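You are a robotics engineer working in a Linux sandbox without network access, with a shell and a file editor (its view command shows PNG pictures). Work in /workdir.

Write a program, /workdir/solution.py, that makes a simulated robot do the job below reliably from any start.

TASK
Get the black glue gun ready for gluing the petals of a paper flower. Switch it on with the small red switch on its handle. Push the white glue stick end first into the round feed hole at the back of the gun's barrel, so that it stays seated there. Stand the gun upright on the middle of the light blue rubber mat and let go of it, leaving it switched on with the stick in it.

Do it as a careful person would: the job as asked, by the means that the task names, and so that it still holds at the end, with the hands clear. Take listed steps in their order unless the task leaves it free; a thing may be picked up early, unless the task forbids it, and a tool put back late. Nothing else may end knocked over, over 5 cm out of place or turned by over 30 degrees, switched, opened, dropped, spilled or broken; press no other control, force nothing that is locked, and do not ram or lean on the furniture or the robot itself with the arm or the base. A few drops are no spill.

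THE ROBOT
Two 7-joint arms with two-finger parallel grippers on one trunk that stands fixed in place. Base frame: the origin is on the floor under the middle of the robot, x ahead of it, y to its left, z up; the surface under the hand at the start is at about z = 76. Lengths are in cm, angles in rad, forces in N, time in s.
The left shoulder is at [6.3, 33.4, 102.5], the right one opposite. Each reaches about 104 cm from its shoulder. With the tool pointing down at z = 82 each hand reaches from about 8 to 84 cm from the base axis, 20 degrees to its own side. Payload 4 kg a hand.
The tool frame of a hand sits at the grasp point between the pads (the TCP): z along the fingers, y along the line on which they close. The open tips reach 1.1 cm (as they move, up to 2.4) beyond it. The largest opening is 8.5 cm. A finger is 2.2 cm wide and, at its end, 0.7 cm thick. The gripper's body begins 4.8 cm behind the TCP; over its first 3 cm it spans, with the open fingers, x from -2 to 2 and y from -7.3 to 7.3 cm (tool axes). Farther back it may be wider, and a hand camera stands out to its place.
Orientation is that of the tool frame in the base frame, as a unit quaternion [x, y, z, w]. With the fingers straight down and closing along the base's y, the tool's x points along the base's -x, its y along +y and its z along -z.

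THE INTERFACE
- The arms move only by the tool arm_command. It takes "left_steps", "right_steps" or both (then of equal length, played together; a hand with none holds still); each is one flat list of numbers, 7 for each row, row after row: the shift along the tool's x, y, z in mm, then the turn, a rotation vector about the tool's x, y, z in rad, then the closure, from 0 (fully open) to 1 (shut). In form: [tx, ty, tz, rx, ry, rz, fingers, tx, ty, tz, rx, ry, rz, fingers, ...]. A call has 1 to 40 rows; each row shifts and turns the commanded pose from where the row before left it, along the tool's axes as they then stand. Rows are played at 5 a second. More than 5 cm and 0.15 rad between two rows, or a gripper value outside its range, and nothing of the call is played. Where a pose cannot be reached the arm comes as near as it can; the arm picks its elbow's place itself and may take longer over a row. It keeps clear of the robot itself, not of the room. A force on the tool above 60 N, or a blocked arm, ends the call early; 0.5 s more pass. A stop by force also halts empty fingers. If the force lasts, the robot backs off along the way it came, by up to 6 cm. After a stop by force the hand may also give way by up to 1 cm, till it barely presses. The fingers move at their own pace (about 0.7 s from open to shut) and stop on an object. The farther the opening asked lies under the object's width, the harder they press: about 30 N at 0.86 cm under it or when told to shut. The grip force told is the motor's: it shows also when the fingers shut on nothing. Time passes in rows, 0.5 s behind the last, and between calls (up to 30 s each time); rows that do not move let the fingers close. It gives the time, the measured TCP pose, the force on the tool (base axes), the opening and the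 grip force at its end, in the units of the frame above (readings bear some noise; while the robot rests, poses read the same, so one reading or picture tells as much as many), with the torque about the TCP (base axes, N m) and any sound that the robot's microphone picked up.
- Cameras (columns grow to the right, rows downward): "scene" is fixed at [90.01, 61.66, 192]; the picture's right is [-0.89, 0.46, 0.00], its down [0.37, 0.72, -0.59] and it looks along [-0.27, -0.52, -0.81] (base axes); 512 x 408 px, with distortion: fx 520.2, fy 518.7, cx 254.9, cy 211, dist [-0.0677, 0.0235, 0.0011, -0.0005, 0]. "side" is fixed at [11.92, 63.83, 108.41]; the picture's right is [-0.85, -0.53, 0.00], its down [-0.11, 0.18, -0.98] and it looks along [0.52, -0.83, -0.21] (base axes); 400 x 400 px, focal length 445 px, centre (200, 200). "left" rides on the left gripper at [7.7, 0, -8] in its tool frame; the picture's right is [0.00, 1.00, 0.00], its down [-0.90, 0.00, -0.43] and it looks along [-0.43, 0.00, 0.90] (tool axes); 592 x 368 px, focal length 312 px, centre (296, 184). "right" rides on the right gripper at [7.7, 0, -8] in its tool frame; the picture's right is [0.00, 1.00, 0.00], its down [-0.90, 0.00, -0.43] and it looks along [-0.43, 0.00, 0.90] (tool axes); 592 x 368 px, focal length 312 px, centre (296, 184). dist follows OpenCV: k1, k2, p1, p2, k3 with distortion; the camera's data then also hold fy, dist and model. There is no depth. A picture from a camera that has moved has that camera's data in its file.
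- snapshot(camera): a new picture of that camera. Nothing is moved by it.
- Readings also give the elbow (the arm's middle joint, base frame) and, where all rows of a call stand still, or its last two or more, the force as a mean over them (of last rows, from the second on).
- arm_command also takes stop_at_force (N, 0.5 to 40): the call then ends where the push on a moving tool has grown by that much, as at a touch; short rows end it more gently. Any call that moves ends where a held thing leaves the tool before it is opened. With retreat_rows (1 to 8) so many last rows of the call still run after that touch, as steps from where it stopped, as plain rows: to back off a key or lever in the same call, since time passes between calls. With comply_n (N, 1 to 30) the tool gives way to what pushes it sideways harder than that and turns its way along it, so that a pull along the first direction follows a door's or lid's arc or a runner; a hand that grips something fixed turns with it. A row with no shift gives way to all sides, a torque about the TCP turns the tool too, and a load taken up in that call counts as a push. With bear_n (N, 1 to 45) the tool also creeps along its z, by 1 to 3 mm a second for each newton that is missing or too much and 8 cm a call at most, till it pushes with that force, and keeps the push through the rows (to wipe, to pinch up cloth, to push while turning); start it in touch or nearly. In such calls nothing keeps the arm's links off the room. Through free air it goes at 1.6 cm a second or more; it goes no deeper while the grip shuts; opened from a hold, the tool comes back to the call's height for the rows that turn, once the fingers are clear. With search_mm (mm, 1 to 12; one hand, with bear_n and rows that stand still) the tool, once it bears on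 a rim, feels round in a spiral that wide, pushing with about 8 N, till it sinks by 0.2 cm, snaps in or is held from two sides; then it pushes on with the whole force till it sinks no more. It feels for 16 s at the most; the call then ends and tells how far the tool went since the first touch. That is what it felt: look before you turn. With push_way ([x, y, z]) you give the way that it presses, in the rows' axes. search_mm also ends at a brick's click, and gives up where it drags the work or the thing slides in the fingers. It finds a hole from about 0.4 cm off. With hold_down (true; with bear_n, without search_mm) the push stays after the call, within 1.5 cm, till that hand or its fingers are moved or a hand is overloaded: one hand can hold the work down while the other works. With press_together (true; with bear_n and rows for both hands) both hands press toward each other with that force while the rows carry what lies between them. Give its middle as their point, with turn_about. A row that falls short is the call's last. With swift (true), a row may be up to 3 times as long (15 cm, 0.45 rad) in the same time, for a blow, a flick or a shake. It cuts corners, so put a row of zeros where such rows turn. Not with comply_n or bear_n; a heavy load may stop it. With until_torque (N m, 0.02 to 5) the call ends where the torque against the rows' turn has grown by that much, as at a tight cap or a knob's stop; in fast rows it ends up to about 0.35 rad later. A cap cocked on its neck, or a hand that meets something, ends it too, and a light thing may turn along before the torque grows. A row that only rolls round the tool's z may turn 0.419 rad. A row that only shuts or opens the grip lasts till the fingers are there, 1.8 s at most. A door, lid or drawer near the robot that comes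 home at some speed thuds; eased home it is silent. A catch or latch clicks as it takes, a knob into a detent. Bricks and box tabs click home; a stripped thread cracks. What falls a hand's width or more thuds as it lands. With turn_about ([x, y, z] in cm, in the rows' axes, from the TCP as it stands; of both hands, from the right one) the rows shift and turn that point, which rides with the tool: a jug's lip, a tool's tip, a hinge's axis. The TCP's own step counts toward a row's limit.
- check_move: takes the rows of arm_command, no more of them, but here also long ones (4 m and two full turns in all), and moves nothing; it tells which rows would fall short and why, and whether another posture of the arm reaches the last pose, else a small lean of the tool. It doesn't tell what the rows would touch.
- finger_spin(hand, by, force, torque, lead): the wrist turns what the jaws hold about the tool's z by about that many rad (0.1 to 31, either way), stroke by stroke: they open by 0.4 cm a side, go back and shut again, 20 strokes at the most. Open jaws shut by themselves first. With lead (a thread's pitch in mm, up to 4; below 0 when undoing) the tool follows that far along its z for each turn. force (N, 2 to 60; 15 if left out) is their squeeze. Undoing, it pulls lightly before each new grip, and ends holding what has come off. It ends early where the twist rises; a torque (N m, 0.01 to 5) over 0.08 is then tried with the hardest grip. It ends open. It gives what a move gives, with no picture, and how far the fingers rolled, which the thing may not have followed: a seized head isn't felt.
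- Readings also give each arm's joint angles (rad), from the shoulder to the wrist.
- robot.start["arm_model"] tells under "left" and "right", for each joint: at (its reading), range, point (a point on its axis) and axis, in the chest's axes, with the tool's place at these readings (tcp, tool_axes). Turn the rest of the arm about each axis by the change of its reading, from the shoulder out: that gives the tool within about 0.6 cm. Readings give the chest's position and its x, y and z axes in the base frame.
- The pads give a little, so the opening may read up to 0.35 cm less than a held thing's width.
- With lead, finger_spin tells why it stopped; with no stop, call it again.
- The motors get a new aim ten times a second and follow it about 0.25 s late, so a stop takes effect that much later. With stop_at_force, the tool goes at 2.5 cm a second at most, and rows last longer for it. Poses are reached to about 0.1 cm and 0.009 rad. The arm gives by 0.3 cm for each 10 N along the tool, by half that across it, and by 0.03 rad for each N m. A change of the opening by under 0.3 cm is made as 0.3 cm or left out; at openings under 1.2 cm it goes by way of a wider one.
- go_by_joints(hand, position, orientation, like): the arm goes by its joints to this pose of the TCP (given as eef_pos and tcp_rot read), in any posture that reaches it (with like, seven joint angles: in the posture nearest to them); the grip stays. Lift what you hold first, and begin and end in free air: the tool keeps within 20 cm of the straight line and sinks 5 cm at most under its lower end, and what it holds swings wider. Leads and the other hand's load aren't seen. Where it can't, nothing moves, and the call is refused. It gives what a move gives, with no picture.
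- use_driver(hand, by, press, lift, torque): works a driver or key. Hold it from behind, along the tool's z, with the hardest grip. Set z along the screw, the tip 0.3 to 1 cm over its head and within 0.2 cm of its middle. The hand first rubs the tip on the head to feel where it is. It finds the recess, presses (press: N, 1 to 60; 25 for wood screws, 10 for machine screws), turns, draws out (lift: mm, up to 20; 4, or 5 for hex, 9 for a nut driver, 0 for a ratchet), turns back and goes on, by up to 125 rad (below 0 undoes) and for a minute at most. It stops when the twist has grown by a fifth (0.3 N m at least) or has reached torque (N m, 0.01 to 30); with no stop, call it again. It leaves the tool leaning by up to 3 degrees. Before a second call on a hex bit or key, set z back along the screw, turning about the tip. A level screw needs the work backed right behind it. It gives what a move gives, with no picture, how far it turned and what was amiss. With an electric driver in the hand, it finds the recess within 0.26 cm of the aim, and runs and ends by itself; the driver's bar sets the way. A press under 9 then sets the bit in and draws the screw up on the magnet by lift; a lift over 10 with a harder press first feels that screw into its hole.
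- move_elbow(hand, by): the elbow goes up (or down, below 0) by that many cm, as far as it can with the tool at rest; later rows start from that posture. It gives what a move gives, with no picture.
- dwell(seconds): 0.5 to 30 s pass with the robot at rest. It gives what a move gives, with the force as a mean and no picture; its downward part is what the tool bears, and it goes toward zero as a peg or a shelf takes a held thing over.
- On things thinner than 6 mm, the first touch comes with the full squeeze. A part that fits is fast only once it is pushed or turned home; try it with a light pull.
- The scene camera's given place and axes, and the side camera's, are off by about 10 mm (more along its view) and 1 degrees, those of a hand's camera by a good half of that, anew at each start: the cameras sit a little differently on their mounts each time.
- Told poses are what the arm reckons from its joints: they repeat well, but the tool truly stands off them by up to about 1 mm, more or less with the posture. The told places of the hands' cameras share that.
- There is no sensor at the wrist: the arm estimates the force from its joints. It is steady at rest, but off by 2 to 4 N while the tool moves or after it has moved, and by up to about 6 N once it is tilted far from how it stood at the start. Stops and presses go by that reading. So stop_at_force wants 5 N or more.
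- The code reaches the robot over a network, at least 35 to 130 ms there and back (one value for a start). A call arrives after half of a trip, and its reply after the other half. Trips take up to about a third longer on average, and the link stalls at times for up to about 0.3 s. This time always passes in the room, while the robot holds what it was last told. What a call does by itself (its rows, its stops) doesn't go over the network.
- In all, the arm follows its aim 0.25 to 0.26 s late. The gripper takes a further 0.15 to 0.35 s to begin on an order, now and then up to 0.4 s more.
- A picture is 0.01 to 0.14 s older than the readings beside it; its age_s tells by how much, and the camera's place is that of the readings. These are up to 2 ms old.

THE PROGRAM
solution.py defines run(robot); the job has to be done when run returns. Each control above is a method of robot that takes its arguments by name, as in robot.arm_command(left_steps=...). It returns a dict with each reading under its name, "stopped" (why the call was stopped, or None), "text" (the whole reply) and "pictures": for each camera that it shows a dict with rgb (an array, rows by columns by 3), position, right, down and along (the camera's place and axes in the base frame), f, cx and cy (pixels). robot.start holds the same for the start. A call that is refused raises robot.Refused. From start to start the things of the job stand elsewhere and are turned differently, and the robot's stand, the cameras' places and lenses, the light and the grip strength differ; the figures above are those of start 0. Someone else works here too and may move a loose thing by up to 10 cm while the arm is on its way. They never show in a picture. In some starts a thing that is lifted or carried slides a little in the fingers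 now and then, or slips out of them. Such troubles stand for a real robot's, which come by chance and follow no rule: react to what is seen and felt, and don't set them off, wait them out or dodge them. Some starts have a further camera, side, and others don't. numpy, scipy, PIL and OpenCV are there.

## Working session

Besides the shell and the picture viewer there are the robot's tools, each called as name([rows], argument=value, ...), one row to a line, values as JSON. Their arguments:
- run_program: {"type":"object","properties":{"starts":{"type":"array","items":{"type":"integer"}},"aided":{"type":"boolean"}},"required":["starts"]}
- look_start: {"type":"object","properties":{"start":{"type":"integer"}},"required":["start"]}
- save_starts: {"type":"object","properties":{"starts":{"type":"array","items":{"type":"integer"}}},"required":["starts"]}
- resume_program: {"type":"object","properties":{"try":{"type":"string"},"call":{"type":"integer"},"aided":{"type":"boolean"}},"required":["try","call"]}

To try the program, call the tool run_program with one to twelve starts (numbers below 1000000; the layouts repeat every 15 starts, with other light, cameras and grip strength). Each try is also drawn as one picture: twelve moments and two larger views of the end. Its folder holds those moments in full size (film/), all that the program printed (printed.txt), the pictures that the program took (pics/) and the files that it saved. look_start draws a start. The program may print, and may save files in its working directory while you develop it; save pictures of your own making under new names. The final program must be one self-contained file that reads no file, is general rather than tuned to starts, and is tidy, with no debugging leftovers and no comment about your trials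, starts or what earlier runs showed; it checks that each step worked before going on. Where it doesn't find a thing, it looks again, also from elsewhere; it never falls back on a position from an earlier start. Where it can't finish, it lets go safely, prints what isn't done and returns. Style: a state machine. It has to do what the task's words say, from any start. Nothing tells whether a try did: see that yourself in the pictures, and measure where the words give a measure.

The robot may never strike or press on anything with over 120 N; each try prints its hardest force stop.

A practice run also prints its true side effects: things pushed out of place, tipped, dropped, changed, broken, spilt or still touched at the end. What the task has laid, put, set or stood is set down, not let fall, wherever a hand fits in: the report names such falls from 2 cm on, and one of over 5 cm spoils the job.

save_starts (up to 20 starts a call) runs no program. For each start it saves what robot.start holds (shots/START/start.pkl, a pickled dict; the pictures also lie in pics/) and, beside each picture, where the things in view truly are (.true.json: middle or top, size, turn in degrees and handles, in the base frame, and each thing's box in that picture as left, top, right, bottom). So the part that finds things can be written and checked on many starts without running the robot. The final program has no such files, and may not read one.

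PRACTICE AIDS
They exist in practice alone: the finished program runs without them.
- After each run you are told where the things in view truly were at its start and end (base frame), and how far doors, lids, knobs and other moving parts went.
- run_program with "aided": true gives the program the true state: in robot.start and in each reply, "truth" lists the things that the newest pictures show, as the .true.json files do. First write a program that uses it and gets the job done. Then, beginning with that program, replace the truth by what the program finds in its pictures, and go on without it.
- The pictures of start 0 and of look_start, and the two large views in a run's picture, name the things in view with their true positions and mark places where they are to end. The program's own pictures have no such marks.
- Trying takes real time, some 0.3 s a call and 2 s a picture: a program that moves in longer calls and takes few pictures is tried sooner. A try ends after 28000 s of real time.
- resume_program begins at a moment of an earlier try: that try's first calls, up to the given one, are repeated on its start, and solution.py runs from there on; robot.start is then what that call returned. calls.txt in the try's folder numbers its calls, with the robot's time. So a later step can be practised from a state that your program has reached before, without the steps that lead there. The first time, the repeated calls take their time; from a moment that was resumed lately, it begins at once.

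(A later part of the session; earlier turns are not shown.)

View /workdir/v/a.png

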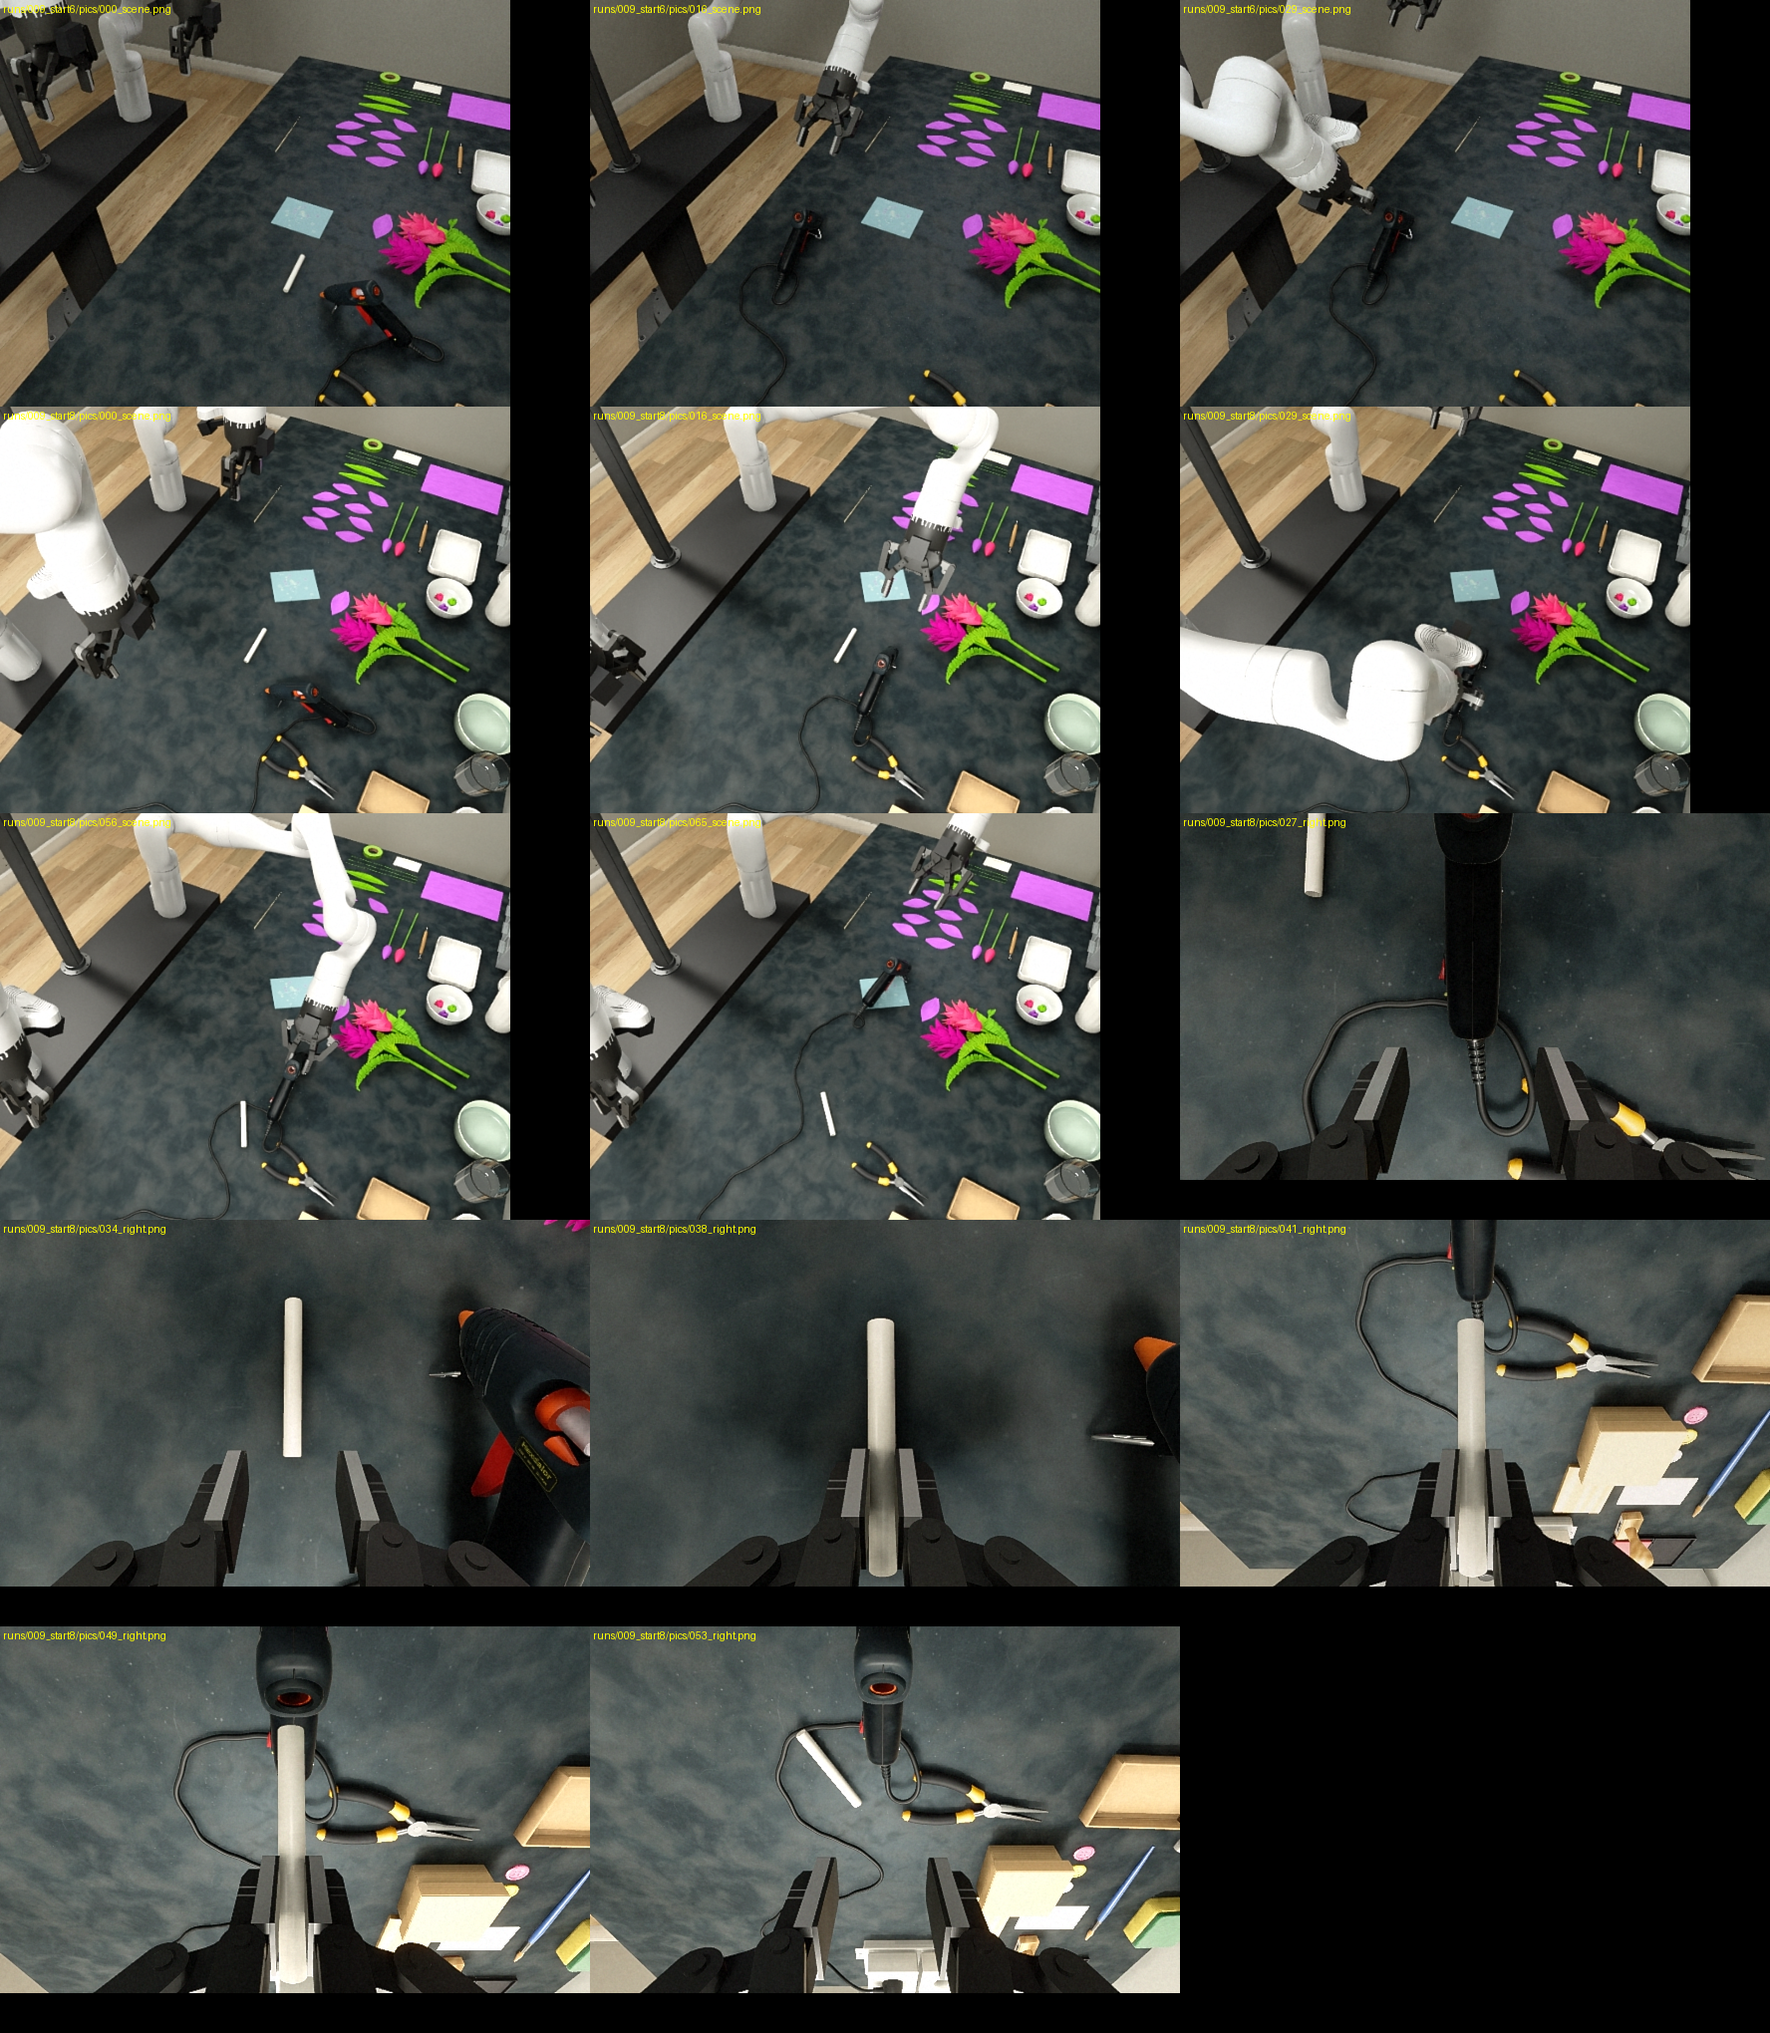

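```bash
cd /workdir; ls; cat lib1.py
```

```text
cal4.pkl
crop.py
ex1.py
ex2.py
ex3.py
ex4.py
ex5.py
ex6.py
ex7.py
kin.py
lg.sh
lib0.py
lib1.py
m.py
mont.py
pics
runs
shots
solution.py
start0
t1.py
t2.py
tools_show.py
v
vis0.py
import pickle
import numpy as np
import cv2
from scipy.optimize import least_squares
from scipy.spatial.transform import Rotation as Rot
UP=np.array([0,0,1.])
def unit(v):
    v=np.asarray(v,float); return v/np.linalg.norm(v)
def frame(z,y):
    z=unit(z); y=np.asarray(y,float); y=unit(y-z*(y@z)); return np.column_stack([np.cross(y,z),y,z])
def rot_about(a,t):
    c,s=np.cos(t),np.sin(t); x,y,z=a; C=1-c
    return np.array([[c+x*x*C,x*y*C-z*s,x*z*C+y*s],[y*x*C+z*s,c+y*y*C,y*z*C-x*s],[z*x*C-y*s,z*y*C+x*s,c+z*z*C]])
def rotvec(R): return cv2.Rodrigues(np.ascontiguousarray(R))[0].ravel()
def rotmat(v): return cv2.Rodrigues(np.asarray(v,float))[0]
CAM=np.array([7.7,0,-8.]); CAL=unit([-0.43,0,0.903])
def between(a,b,step=4.,turn=0.13):
    rv=rotvec(a[1].T@b[1]); n=max(1,int(np.ceil(max(np.linalg.norm(b[0]-a[0])/step,np.linalg.norm(rv)/turn))))
    return [(a[0]+(b[0]-a[0])*k/n,a[1]@rotmat(rv*k/n)) for k in range(1,n+1)]
class Kin:
    def __init__(s,start,h):
        m=start['arm_model'][h]; s.o=np.array(start['chest position']); s.at=np.array(m['at']); s.rg=np.array(m['range']); s.h=h
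        s.pt=np.array(m['point'])+s.o; s.ax=np.array([unit(a) for a in m['axis']]); s.tcp=np.array(m['tcp'])+s.o
        s.R0=Rot.from_matrix(np.array(m['tool_axes']).T).as_matrix()
    def fk(s,q):
        R=np.eye(3); t=np.zeros(3); P=np.empty((7,3));A=np.empty((7,3))
        for i in range(7):
            P[i]=R@s.pt[i]+t; A[i]=R@s.ax[i]
            R=R@rot_about(s.ax[i],q[i]-s.at[i]); t=P[i]-R@s.pt[i]
        return R@s.tcp+t,R@s.R0,P,A
    def ik(s,pose,q0,it=40,margin=0.1):
        q=np.array(q0,float); lo,hi=s.rg[:,0]+margin,s.rg[:,1]-margin; lo[3]=0.3
        for k in range(it):
            p1,R1,P,A=s.fk(q)
            e=np.r_[(pose[0]-p1)/30,rotvec(pose[1]@R1.T)]
            if np.linalg.norm(e)<3e-3: return q
            J=np.vstack([np.cross(A,p1-P).T/30,A.T])
            dq=J.T@np.linalg.solve(J@J.T+0.003*np.eye(6),e)
            dq*=min(1,0.4/np.abs(dq).max())
            q=np.clip(q+dq,lo,hi)
        return None
    def strain(s,q):
        room=np.minimum(q-s.rg[:,0],s.rg[:,1]-q); P=s.fk(q)[2]
        side=1 if s.h=='left' else -1
        return (np.maximum(0,0.6-room)**2).sum()*4+max(0,0.8-q[3])**2*4+max(0,0.3-abs(q[5]))+max(0,120-P[3,2])/30+max(0,20-side*P[3,1])/20
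    def follow(s,q,path):
        worst=s.strain(q); a=s.fk(q)[:2]
        for b in path:
            for pose in between(a,b,6,0.25):
                q1=s.ik(pose,q,10)
                if q1 is None or np.abs(q1-q).max()>0.7: return None
                q=q1; worst=max(worst,s.strain(q))
            a=b
        return worst,q
    def reaches(s,pose):
        return np.linalg.norm(pose[0]-31*pose[1][:,2]-s.pt[1])<72.8
    def plan(s,path,q_now):
        """best posture to start the path in: (cost, joints or None if it can be flown from here)"""
        if not all(s.reaches(p) for p in path): return None
        best=None; r=s.follow(np.array(q_now),path)
        if r is not None: best=(r[0],None)
        if best is not None and best[0]<0.5: return best
        for j5,j6 in ((0,1.3),(2.2,-1.3),(-2.2,-1.3)):
            for j7 in (2.,0.,-2.):
                q=np.array([0,0.6,-0.8,1.4,j5,j6,j7]); q=s.ik(path[0],q)
                r=None if q is None else s.follow(q,path[1:])
                if r is not None:
                    c=r[0]+0.4+0.04*np.abs(q-q_now).sum()
                    if best is None or c<best[0]: best=(c,q)
        return best
class Gun:
    def __init__(s,o,phi):
        s.o=np.array(o,float); s.phi=phi; s.R=rot_about(UP,phi)
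    def at(s,u,l,w): return s.o+s.R@[u,l,w]
    def grasp(s,u,w,el,roll,depth=0.5):
        z=s.R@[np.cos(np.radians(el)),0,-np.sin(np.radians(el))]
        return s.at(u,0,w)-depth*z,frame(z,roll*s.R[:,1])
def back(pose,d): return pose[0]-d*pose[1][:,2],pose[1]
def up(pose,d): return pose[0]+d*UP,pose[1]
def above(pose,z): return np.r_[pose[0][:2],max(z,pose[0][2])],pose[1]
class Bot:
    def __init__(s,robot):
        s.r=robot; s.cl={'left':0.,'right':0.}; s.truth={}; s.last=robot.start; s.note(robot.start); s.shots=[]
        s.kin={h:Kin(robot.start,h) for h in s.cl}; s.home={h:s.pose(h) for h in s.cl}
    def note(s,rep):
        if 'left_eef_pos' in rep: s.last=rep
        for t in rep.get('truth') or []: s.truth[t['name']]=t
        return rep
    def pose(s,h): return np.array(s.last[h+'_eef_pos'],float), Rot.from_quat(s.last[h+'_tcp_rot']).as_matrix()
    def q(s,h): return np.array(s.last[h+'_joint angles'])
    def report(s,h,tag,rep,goal=None):
        p,R=s.pose(h); e='' if goal is None else 'err %s %.3f'%(np.round(p-goal[0],2),np.linalg.norm(rotvec(R.T@goal[1])))
        extra=[l for l in rep['text'].split('\n') if not l.startswith(('clock','left_','right_','chest','left joints','right joints'))]
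        print('%.1f'%rep['clock'],h,tag,p,e,'F',rep[h+'_ft_force'],'gap',rep[h+'_finger_gap'],rep[h+'_grip_force'],rep['stopped'] or '',*extra)
    def move(s,h,path,gap=None,step=4.,turn=0.13,tag='move',still=0,**k):
        if gap is not None: s.cl[h]=float(np.clip(1-gap/8.5,0,1))
        a=s.pose(h); rows=[]
        for b in path:
            for c in between(a,b,step,turn):
                rows.append([*(10*a[1].T@(c[0]-a[0])),*rotvec(a[1].T@c[1]),s.cl[h]]); a=c
        rows+=[[0]*6+[s.cl[h]]]*still
        for i in range(0,len(rows),40):
            rep=s.note(s.r.arm_command(**{h+'_steps':[float(x) for r in rows[i:i+40] for x in r]},**k))
            if rep['stopped']: break
        s.report(h,tag,rep,a); return rep
    def grip(s,h,gap):
        s.cl[h]=float(np.clip(1-gap/8.5,0,1))
        rep=s.note(s.r.arm_command(**{h+'_steps':[0]*6+[s.cl[h]]})); s.report(h,'grip',rep); return rep
    def enter(s,h,path):
        """get to path[0] in a posture from which the whole path can be flown"""
        pl=s.kin[h].plan(path,s.q(h))
        if pl is None: raise RuntimeError('no plan')
        if pl[1] is None: return s.move(h,path[:1],tag='enter')
        rep=s.note(s.r.go_by_joints(hand=h,position=[float(x) for x in path[0][0]],orientation=[float(x) for x in Rot.from_matrix(path[0][1]).as_quat()],like=[float(x) for x in pl[1]]))
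        s.report(h,'joints',rep,path[0]); print('   ',np.round(pl[1],2),s.q(h),round(pl[0],2))
    def snap(s,c):
        rep=s.note(s.r.snapshot(camera=c))
        s.shots.append((c,rep['pictures'][c],rep.get('truth'),{k:v for k,v in s.last.items() if k not in('pictures','truth')}))
        return rep['pictures'][c]
    def gun(s):
        g=s.truth['glue gun']; print('   gun',g['centre'],g['yaw'],g['tilt'],g['foot_top_z'],'switch',s.truth.get('glue gun switch',{}).get('now'),'stand',s.truth.get('wire stand',{}).get('now'),'stick',s.truth['hot glue stick'],'seat',s.truth["glue gun's feed hole"]['top'])
        return Gun([*g['centre'][:2],76.],np.radians(g['yaw']+90))
```

```bash
cd /workdir; cat ex7.py; cat vis0.py; cat lg.sh; cat mont.py crop.py; ls runs
```

```text
def seg_dist(a,b,c,d):
    t=np.linspace(0,1,12)[:,None]; A=a+(b-a)*t; B=c+(d-c)*t
    return np.linalg.norm(A[:,None,:2]-B[None,:,:2],axis=-1).min()
def carry_path(g,W,grasp,dphi,lift):
    out=[]; n=max(2,int(abs(dphi)/0.3)+1)
    for k in range(n+1):
        t=k/n; gk=Gun(g.o+(W.o-g.o)*t+lift*UP,g.phi+dphi*t); out.append(gk.grasp(*grasp))
    return out
PARK={'left':[38,36,108.],'right':[38,-42,108.]}
def run(robot):
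    b=Bot(robot); g=b.gun()
    def park(h): b.move(h,[(np.array(PARK[h]),b.pose(h)[1])],tag='park')
    c=np.array(b.truth['hot glue stick']['centre']); m=np.array(b.truth['silicone drip mat']['centre']); ey=np.array([0,1.,0])
    cands=[]
    for x in range(44,68,2):
        for y in range(-22,0,2):
            W=Gun([x,y,76],np.pi/2); A,B=W.at(-11,0,0),W.at(11,0,0)
            if x<min(c[0],m[0])-16 or seg_dist(A,B,c-9*ey,c+5*ey)<11 or seg_dist(A,B,m,m)<13: continue
            cands.append((abs(x-56)+0.5*abs(y+10),W))
    W=min(cands,key=lambda k:k[0])[1]; print('W',W.o)
    dphi=(W.phi-g.phi+np.radians(150))%(2*np.pi)-np.radians(150)
    opts=[]
    for h in ('right','left'):
        for u,w,els in ((-1.7,5.15,(70,60,50,40)),(5.9,5.7,(110,125,140))):
            for el in els:
                for roll in (1,-1):
                    gr=(u,w,el,roll); G=g.grasp(*gr); E=W.grasp(*gr)
                    path=[above(back(G,7),98),back(G,7),G]+carry_path(g,W,gr,dphi,1.7)+[E,back(E,7)]
                    pl=b.kin[h].plan(path,b.q(h))
                    if pl: opts.append((pl[0]+abs(el-(60 if u<0 else 125))/50+(h=='left')*0.5+(roll==1)*0.3,h,gr,path))
    print([(round(o[0],2),o[1],o[2][2:]) for o in opts])
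    _,h,gr,path=min(opts,key=lambda o:o[0]); print(h,gr)
    park('left' if h=='right' else 'right')
    b.enter(h,path); b.move(h,path[1:2],gap=6.5); b.snap(h); g2=b.gun()
    if np.linalg.norm(g2.o-g.o)>0.5: print('GUN MOVED'); return
    b.move(h,path[2:3],step=2); b.grip(h,0)
    b.move(h,path[3:4],step=1)
    r=b.move(h,path[4:-2],step=2,turn=0.08,tag='carry'); b.snap(h); b.gun()
    if r['stopped']: print('SLIP GUN'); b.snap('scene'); b.gun(); return
    b.move(h,[up(path[-2],-0.1)],step=0.5); b.grip(h,6.5); b.move(h,[path[-1],above(path[-1],100)]); b.snap('scene'); b.snap(h); g=b.gun()
    if h=='left': park(h)
    h='right'; a=-1.45
    G=g.grasp(-4.05+0.866*a,3.7+0.5*a,60,-1,1.2); path=[above(back(G,8),100),back(G,8),G]
    b.enter(h,path); b.move(h,path[1:2],gap=5); b.move(h,[G],step=2); b.grip(h,3.0); b.grip(h,5); b.move(h,[path[1]]); b.snap(h); b.move(h,[path[0]]); b.snap('scene'); g=b.gun()
    GL=g.grasp(5.9,5.7,130,-1); pathL=[above(back(GL,16),100),back(GL,8),GL]
    b.enter('left',[(pathL[0][0]+[0,14,0],GL[1])]+pathL)
    c=np.array(b.truth['hot glue stick']['centre']); d=np.array([0,1.,0]); tilt=np.radians(30)
    if b.truth['hot glue stick']['yaw']!=0: print('STICK TURNED'); return
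    z=-UP*np.cos(tilt)+d*np.sin(tilt); R=frame(z,np.cross(z,d))
    G=(np.r_[(c-1.85*d)[:2],76.08]-R@[-1.1,0,2.4],R); path=[above(back(G,8),100),back(G,8),G]
    b.enter(h,path); b.move(h,path[1:2],gap=3.5); b.snap(h); b.gun()
    if np.linalg.norm(c-b.truth['hot glue stick']['centre'])>0.3: print('STICK MOVED'); return
    b.move(h,[up(G,0.6)],step=2); b.move(h,[G],step=0.3); b.grip(h,0); b.snap(h); b.gun(); c=np.array(b.truth['hot glue stick']['centre'])
    p,R=b.pose(h); tip=R.T@(np.r_[c[:2],76.55]+5*d-p); ax=R.T@d
    el=np.radians(43.5); A=g.R@[np.cos(el),0,-np.sin(el)]; seat=np.array(b.truth["glue gun's feed hole"]['top'])
    Ri=frame(A,-g.R[:,1])@frame(ax,[0,1,0]).T
    def at(k): return seat-k*A-Ri@tip,Ri
    r=b.move(h,[up(G,18),at(10)],step=3,tag='lift stick'); b.snap(h); b.gun()
    if r['stopped']: print('SLIP STICK'); b.snap('scene'); b.gun(); return
    b.move('left',pathL[:2],gap=6.5); b.move('left',[GL],step=2); b.grip('left',0); b.snap('left'); g=b.gun(); seat=np.array(b.truth["glue gun's feed hole"]['top'])
    b.move(h,[at(4)],step=2); b.move(h,[at(4)]); b.snap(h); b.gun()
    r=b.move(h,[at(-0.6)],step=0.3,stop_at_force=6,tag='insert'); print('   k',np.dot(at(0)[0]-b.pose(h)[0],A).round(2))
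    b.grip(h,3.5); b.move(h,[up(b.pose(h),5)]); b.snap(h); b.gun(); park(h)
    b.snap('scene'); m=b.truth['silicone drip mat']; hs=[(m['yaw']+k)%360 for k in (50.2,129.8,230.2,309.8)]
    M=Gun([*m['centre'][:2],76.2],np.radians(min(hs,key=lambda a:abs(a-85)))); gr=(5.9,5.7,130,-1)
    cp=carry_path(g,M,gr,M.phi-g.phi,1.7); print('mat',m['centre'],np.degrees(M.phi),b.kin['left'].follow(b.q('left'),cp))
    b.move('left',cp[:1],step=1); r=b.move('left',cp[1:],step=2,turn=0.08,tag='carry'); b.snap('left'); b.gun()
    if r['stopped']: print('SLIP GUN 2'); b.snap('scene'); b.gun(); return
    b.move('left',[up(M.grasp(*gr),-0.15)],step=0.4); b.grip('left',6.5); b.move('left',[back(b.pose('left'),8),above(back(b.pose('left'),8),102)]); b.snap('left'); b.snap('scene'); b.gun(); print('mat',b.truth['silicone drip mat'])
    print('DONE')
_run=run
def run(robot):
    import io,contextlib
    buf=io.StringIO()
    try:
        with contextlib.redirect_stdout(buf): _run(robot)
    finally:
        open('log.txt','w').write(buf.getvalue()); print(buf.getvalue().strip().split('\n')[-1][:100])
import numpy as np, cv2, pickle
from scipy.spatial.transform import Rotation as Rot
from scipy.optimize import least_squares
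class View:
    def __init__(s,pic,mount=None):
        s.rgb=pic['rgb']; s.f=pic['f']; s.fy=pic.get('fy',pic['f']); s.c=np.array([pic['cx'],pic['cy']]); s.dist=pic.get('dist')
        s.p0=np.array(pic['position'],float); s.R0=Rot.from_matrix(np.column_stack([pic['right'],pic['down'],pic['along']])).as_matrix()
        s.set(np.zeros(6) if mount is None else mount)
    def set(s,m):
        s.p=s.p0+s.R0@m[:3]; s.R=s.R0@Rot.from_rotvec(m[3:6]).as_matrix(); return s
    def project(s,P):
        q=(np.asarray(P,float)-s.p)@s.R; xy=q[...,:2]/np.maximum(q[...,2:],1e-3)
        return xy*[s.f,s.fy]+s.c-0.5
    def ray(s,uv):
        xy=(np.asarray(uv,float)+0.5-s.c)/[s.f,s.fy]
        d=np.concatenate([xy,np.ones_like(xy[...,:1])],-1)@s.R.T
        return d/np.linalg.norm(d,axis=-1,keepdims=True)
    def on_plane(s,uv,z):
        d=s.ray(uv); return s.p+d*((z-s.p[2])/d[...,2:])
def ortho(v,z,c,half,res):
    g=np.arange(-half,half,res); X,Y=np.meshgrid(c[0]+g,c[1]+g)
    P=np.stack([X,Y,np.full_like(X,z)],-1); uv=v.project(P).astype(np.float32)
    gray=np.log(v.rgb.astype(np.float32).mean(2)+8)
    ok=np.ones(gray.shape,np.uint8); ok[245:,:215]=0; ok[245:,385:]=0
    im=cv2.remap(gray,uv[...,0],uv[...,1],cv2.INTER_LINEAR,borderMode=cv2.BORDER_REPLICATE)
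    ok=cv2.remap(ok,uv[...,0],uv[...,1],cv2.INTER_NEAREST)
    d=P-v.p; r=np.linalg.norm(d,axis=-1); ok[(-d[...,2]/r<0.45)|(r>60)|(d@v.R[:,2]<1)]=0
    im=cv2.GaussianBlur(im,(0,0),0.12/res)-cv2.GaussianBlur(im,(0,0),0.8/res)
    return np.tanh(im/0.08).astype(np.float32),ok,P
def matches(a,b,search,size=16,step=16):
    (ia,oa,P),(ib,ob,_)=a,b; out=[]; n=ia.shape[0]; k=size+search
    both=cv2.erode(oa&ob,np.ones((2*size+9,2*size+9),np.uint8))
    for i in range(k,n-k,step):
        for j in range(k,n-k,step):
            if not both[i,j]: continue
            r=cv2.matchTemplate(ib[i-k:i+k+1,j-k:j+k+1],ia[i-size:i+size+1,j-size:j+size+1],cv2.TM_CCOEFF_NORMED)
            _,mx,_,(x,y)=cv2.minMaxLoc(r)
            if mx<0.75 or min(x,y)==0 or max(x,y)==2*search: continue
            w=r[y-1:y+2,x-1:x+2]; H=np.array([[w[1,0]-2*w[1,1]+w[1,2],(w[2,2]+w[0,0]-w[0,2]-w[2,0])/4],[0,w[0,1]-2*w[1,1]+w[2,1]]]); H[1,0]=H[0,1]
            ev=np.linalg.eigvalsh(-H)
            if ev[0]<0.2*ev[1] or ev[0]<=0: continue
            d=-np.linalg.solve(H,[(w[1,2]-w[1,0])/2,(w[2,1]-w[0,1])/2])
            res=P[0,1,0]-P[0,0,0]
            out.append((P[i,j],P[i,j]+res*np.r_[d+[x-search,y-search],0]))
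    return np.array(out)
def calibrate(views,c,z=76.,half=25,res=0.125,verbose=True,pairs=None):
    x=np.r_[np.zeros(6),z]
    for search in (20,5,3):
        O=[ortho(v.set(x),x[6],c,half,res) for v in views]; M=[]
        for i,j in pairs or [(i,j) for i in range(len(views)) for j in range(i)]:
            m=matches(O[i],O[j],search)
            if len(m)>2: M.append((i,j,views[i].project(m[:,0]),views[j].project(m[:,1])))
        def resid(x):
            for v in views: v.set(x)
            return np.concatenate([0.1*(views[j].project(views[i].on_plane(a,x[6]))-b).ravel() for i,j,a,b in M]+[x[:3]/0.6*0.05,x[3:6]/0.012*0.05,[(x[6]-z)/1*0.05]])
        for fs in (0.5,0.15,0.05): x=least_squares(resid,x,loss='cauchy',f_scale=fs,x_scale=[1,1,1,.02,.02,.02,1]).x
        r=resid(x)
        if verbose: print(search,len(r)//2,np.round(x[:3],3),np.round(np.degrees(x[3:6]),2),round(x[6],3),'med',np.median(np.abs(r)).round(3))
    return x
sed "s/'name': 'hot glue stick', //; s/'size'.*10.0\],//; s/; the commanded pose.*//; s/'foot_top_z': //; s/'//g" $1/log.txt | cut -c1-${2:-190}
import sys
from PIL import Image, ImageDraw
out=sys.argv[1]; cols=int(sys.argv[2]); fs=sys.argv[3:]
ims=[Image.open(f).convert('RGB') for f in fs]
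w=max(i.width for i in ims); h=max(i.height for i in ims)
W=Image.new('RGB',(w*cols,h*((len(ims)+cols-1)//cols)))
for k,(i,f) in enumerate(zip(ims,fs)):
    ImageDraw.Draw(i).text((3,3),f[-40:],fill=(255,255,0)); W.paste(i,((k%cols)*w,(k//cols)*h))
W.save(out)
import sys
from PIL import Image
f,x0,y0,x1,y1,k,out=sys.argv[1],*map(int,sys.argv[2:7]),sys.argv[7]
Image.open(f).crop((x0,y0,x1,y1)).resize(((x1-x0)*k,(y1-y0)*k),Image.BICUBIC).point(lambda v:255*(v/255)**0.7).save(out)
002_start4
003_start4
005_start4
006_start0
007_start0
008_start0
009_start11
009_start6
009_start8
009_start9
```

View /workdir/start0/pics/000_scene.png

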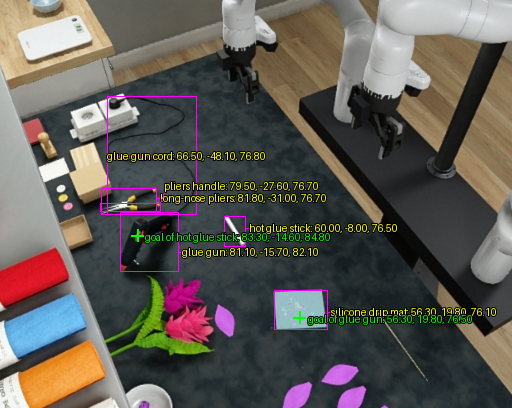

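```bash
cd /workdir; ls runs/009_start6 runs/009_start6/* | head -70; sh lg.sh runs/009_start6; ls shots/0 shots/0/*; cat shots/0/pics/000_scene.true.json | head -c 5000
```

```text
runs/009_start6/calls.txt
runs/009_start6/film.png
runs/009_start6/log.txt
runs/009_start6/printed.txt
runs/009_start6/solution.py

runs/009_start6:
calls.txt
film
film.png
log.txt
pics
printed.txt
solution.py

runs/009_start6/film:
00_0s.png
01_6s.png
02_6s.png
03_12s.png
04_18s.png
05_22s.png
06_22s.png
07_31s.png
08_37s.png
09_39s.png
10_39s.png
11_42s.png

runs/009_start6/pics:
000_left.json
000_left.png
000_right.json
000_right.png
000_scene.json
000_scene.png
000_side.json
000_side.png
005_left.json
005_left.png
011_left.json
011_left.png
016_scene.json
016_scene.png
017_left.json
017_left.png
027_right.json
027_right.png
029_scene.json
029_scene.png
   gun [92.5, -13.9, 82.1] 76.0 0 [76.0, 88.2] switch -12.0 stand None stick {centre: [75.0, -8.0, 76.5],  yaw: 0.0, tilt: 90, [76.0, 77.0]} seat [90.0, -13.2, 84.8]
W [ 56. -10.  76.]
[(np.float64(3.67), right, (125, 1)), (np.float64(3.33), right, (125, -1)), (np.float64(2.26), left, (140, 1)), (np.float64(1.54), left, (140, -1))]
left (5.9, 5.7, 140, -1)
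2.9 right park [ 37.96 -42.05 108.07] err [-0.04 -0.05  0.07] 0.004 F [2.0, -0.2, 1.9] gap 8.53 0.1 
5.9 left enter [ 81.12 -11.22  97.99] err [-0.08 -0.14 -0.01] 0.003 F [-1.6, -0.6, -0.1] gap 8.53 0.0 
7.1 left move [ 81.42 -11.    86.9 ] err [0.22 0.08 0.38] 0.006 F [1.6, -0.1, 0.8] gap 6.52 0.0 
   gun [92.5, -13.9, 82.1] 76.0 0 [76.0, 88.2] switch -12.0 stand 0.3 stick {centre: [75.0, -8.0, 76.5],  yaw: 0.0, tilt: 90, [76.0, 77.0]} seat [90.0, -13.2, 84.8]
8.6 left move [ 86.27 -12.33  81.72] err [-0.13  0.05 -0.3 ] 0.003 F [-0.2, 0.3, -0.2] gap 6.52 0.1 
10.4 left grip [ 86.24 -12.35  81.68]  F [0.9, -0.1, -2.2] gap 3.08 44.7 
11.6 left move [ 86.45 -12.4   83.97] err [ 0.05 -0.02  0.25] 0.003 F [-1.0, 1.6, 1.9] gap 3.08 24.0 
16.3 left carry [56.04 -3.63 83.66] err [ 0.04  0.09 -0.06] 0.014 F [2.2, 1.4, 0.4] gap 3.08 44.8 
   gun [56.1, -9.9, 81.9] 0.0 1 [75.7, 88.0] switch -12.0 stand 43.8 stick {centre: [55.0, -9.5, 76.5],  yaw: 16.0, tilt: 90, [75.8, 77.3]} seat [56.1, -7.3, 84.6]
17.8 left move [56.09 -3.66 83.62] err [0.09 0.06 1.7 ] 0.012 F [-2.8, 9.1, 28.5] gap 3.08 44.8 
20.1 left grip [56.04 -3.67 83.62]  F [0.4, -0.3, -1.6] gap 6.52 0.0 
22.0 left move [56.04  1.16 98.33] err [ 0.04 -0.49 -1.67] 0.032 F [-0.1, -0.9, -1.4] gap 6.52 0.1 
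   gun [56.1, -9.9, 81.9] 0.0 1 [75.7, 88.0] switch -12.0 stand 44.3 stick {centre: [54.8, -9.5, 76.5],  yaw: 16.0, tilt: 90, [75.8, 77.3]} seat [56.0, -7.3, 84.5]
25.1 left park [ 38.24  36.09 107.77] err [ 0.24  0.09 -0.23] 0.004 F [-0.1, 0.2, 1.5] gap 6.52 0.0 
31.2 right joints [ 56.14 -19.79  99.99] err [ 0.04  0.02 -0.01] 0.006 F [1.2, 0.0, 3.1] gap 8.53 0.0 
    [-0.61  0.77 -1.08  1.42  0.18  1.14  1.24] [-0.607  0.766 -1.073  1.415  0.171  1.14   1.248] 0.57
32.6 right move [ 55.96 -19.71  86.93] err [-0.14  0.1  -0.01] 0.005 F [2.1, 0.7, 1.3] gap 5.04 0.1 
34.0 right move [ 56.12 -15.79  80.  ] err [ 0.02  0.02 -0.01] 0.009 F [3.6, 0.2, 1.8] gap 5.04 0.0 
35.4 right grip [ 56.12 -15.79  80.01]  F [4.2, 0.9, 1.7] gap 3.16 18.1  heard: click
36.6 right grip [ 56.11 -15.8   80.01]  F [3.5, 0.5, 1.6] gap 5.0 0.0 
37.8 right move [ 56.17 -19.84  87.03] err [ 0.07 -0.03  0.09] 0.003 F [1.8, 2.1, 2.3] gap 5.0 0.0 
39.3 right move [ 56.08 -19.78  99.99] err [-0.02  0.03 -0.01] 0.002 F [0.2, -0.1, 1.6] gap 5.0 0.0 
   gun [56.2, -9.9, 81.9] 0.0 1 [75.7, 88.0] switch 12.0 stand 44.4 stick {centre: [54.8, -9.5, 76.5],  yaw: 16.0, tilt: 90, [75.8, 77.3]} seat [56.2, -7.2, 84.5]
42.2 left enter [ 56.19  20.71 100.1 ] err [-0.01  0.1   0.1 ] 0.004 F [-1.0, -0.1, -1.0] gap 6.52 0.1 
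STICK TURNED
shots/0/start.pkl

shots/0:
pics
start.pkl

shots/0/pics:
000_left.json
000_left.png
000_left.true.json
000_right.json
000_right.png
000_right.true.json
000_scene.json
000_scene.png
000_scene.true.json
000_side.json
000_side.png
000_side.true.json
{"time_s": 0.0, "things": [{"name": "hot glue stick", "centre": [60.0, -8.0, 76.5], "size": [1.1, 1.0, 10.0], "yaw": 0.0, "tilt": 90, "foot_top_z": [76.0, 77.0], "box": [224, 216, 245, 246]}, {"name": "glue gun's feed hole", "top": [83.3, -14.6, 84.8], "size": [1.3, 1.3], "yaw": -64.0}, {"name": "glue gun", "centre": [81.1, -15.7, 82.1], "size": [3.1, 22.3, 12.0], "yaw": -64.0, "tilt": 1, "foot_top_z": [76.0, 88.2], "box": [120, 212, 178, 271]}, {"name": "silicone drip mat", "centre": [56.3, 19.8, 76.1], "size": [10.0, 12.0, 0.2], "yaw": 65.0, "tilt": 0, "foot_top_z": [76.0, 76.2], "box": [274, 290, 327, 329]}, {"name": "glue gun cord", "centre": [66.5, -48.1, 76.8], "corners": [[71.5, -20.9, 76.5], [67.2, -22.8, 76.3], [56.1, -61.7, 76.3], [69.8, -65.0, 82.4]], "top_z": 82.6, "box": [107, 96, 196, 214]}, {"name": "long-nose pliers", "centre": [81.8, -31.0, 76.7], "size": [16.5, 3.5, 1.4], "yaw": -4.0, "tilt": 0, "foot_top_z": [76.0, 77.4], "box": [101, 188, 156, 214]}, {"name": "pliers handle", "centre": [79.5, -27.6, 76.7], "handles": [[77.8, -26.5, 76.7]], "moves": "turns", "axis": [0.0, 0.0, -1.0], "pivot": [83.5, -30.2, 76.7], "now": 12.0, "shut_open": [0.0, 24.0], "box": [100, 203, 160, 211]}]}
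```

```bash
cd /workdir; cat > m.py <<'E'
import sys,pickle,numpy as np,cv2
cam=sys.argv[1]; ids=range(int(sys.argv[2]),int(sys.argv[3])); k=float(sys.argv[4]); cols=int(sys.argv[5])
ims=[]
for i in ids:
    s=pickle.load(open(f'shots/{i}/start.pkl','rb')); im=cv2.resize(s['pictures'][cam]['rgb'],None,fx=k,fy=k,interpolation=cv2.INTER_AREA).copy()
    cv2.putText(im,str(i),(3,14),0,0.5,(255,255,0),1); ims.append(im)
while len(ims)%cols: ims.append(ims[0]*0)
cv2.imwrite('v/m.png',np.vstack([np.hstack(ims[i:i+cols]) for i in range(0,len(ims),cols)])[...,::-1])
E
python3 m.py scene 0 15 0.75 5; cp v/m.png v/m1.png; python3 m.py right 0 30 0.5 6
```

```text
(no output)
```

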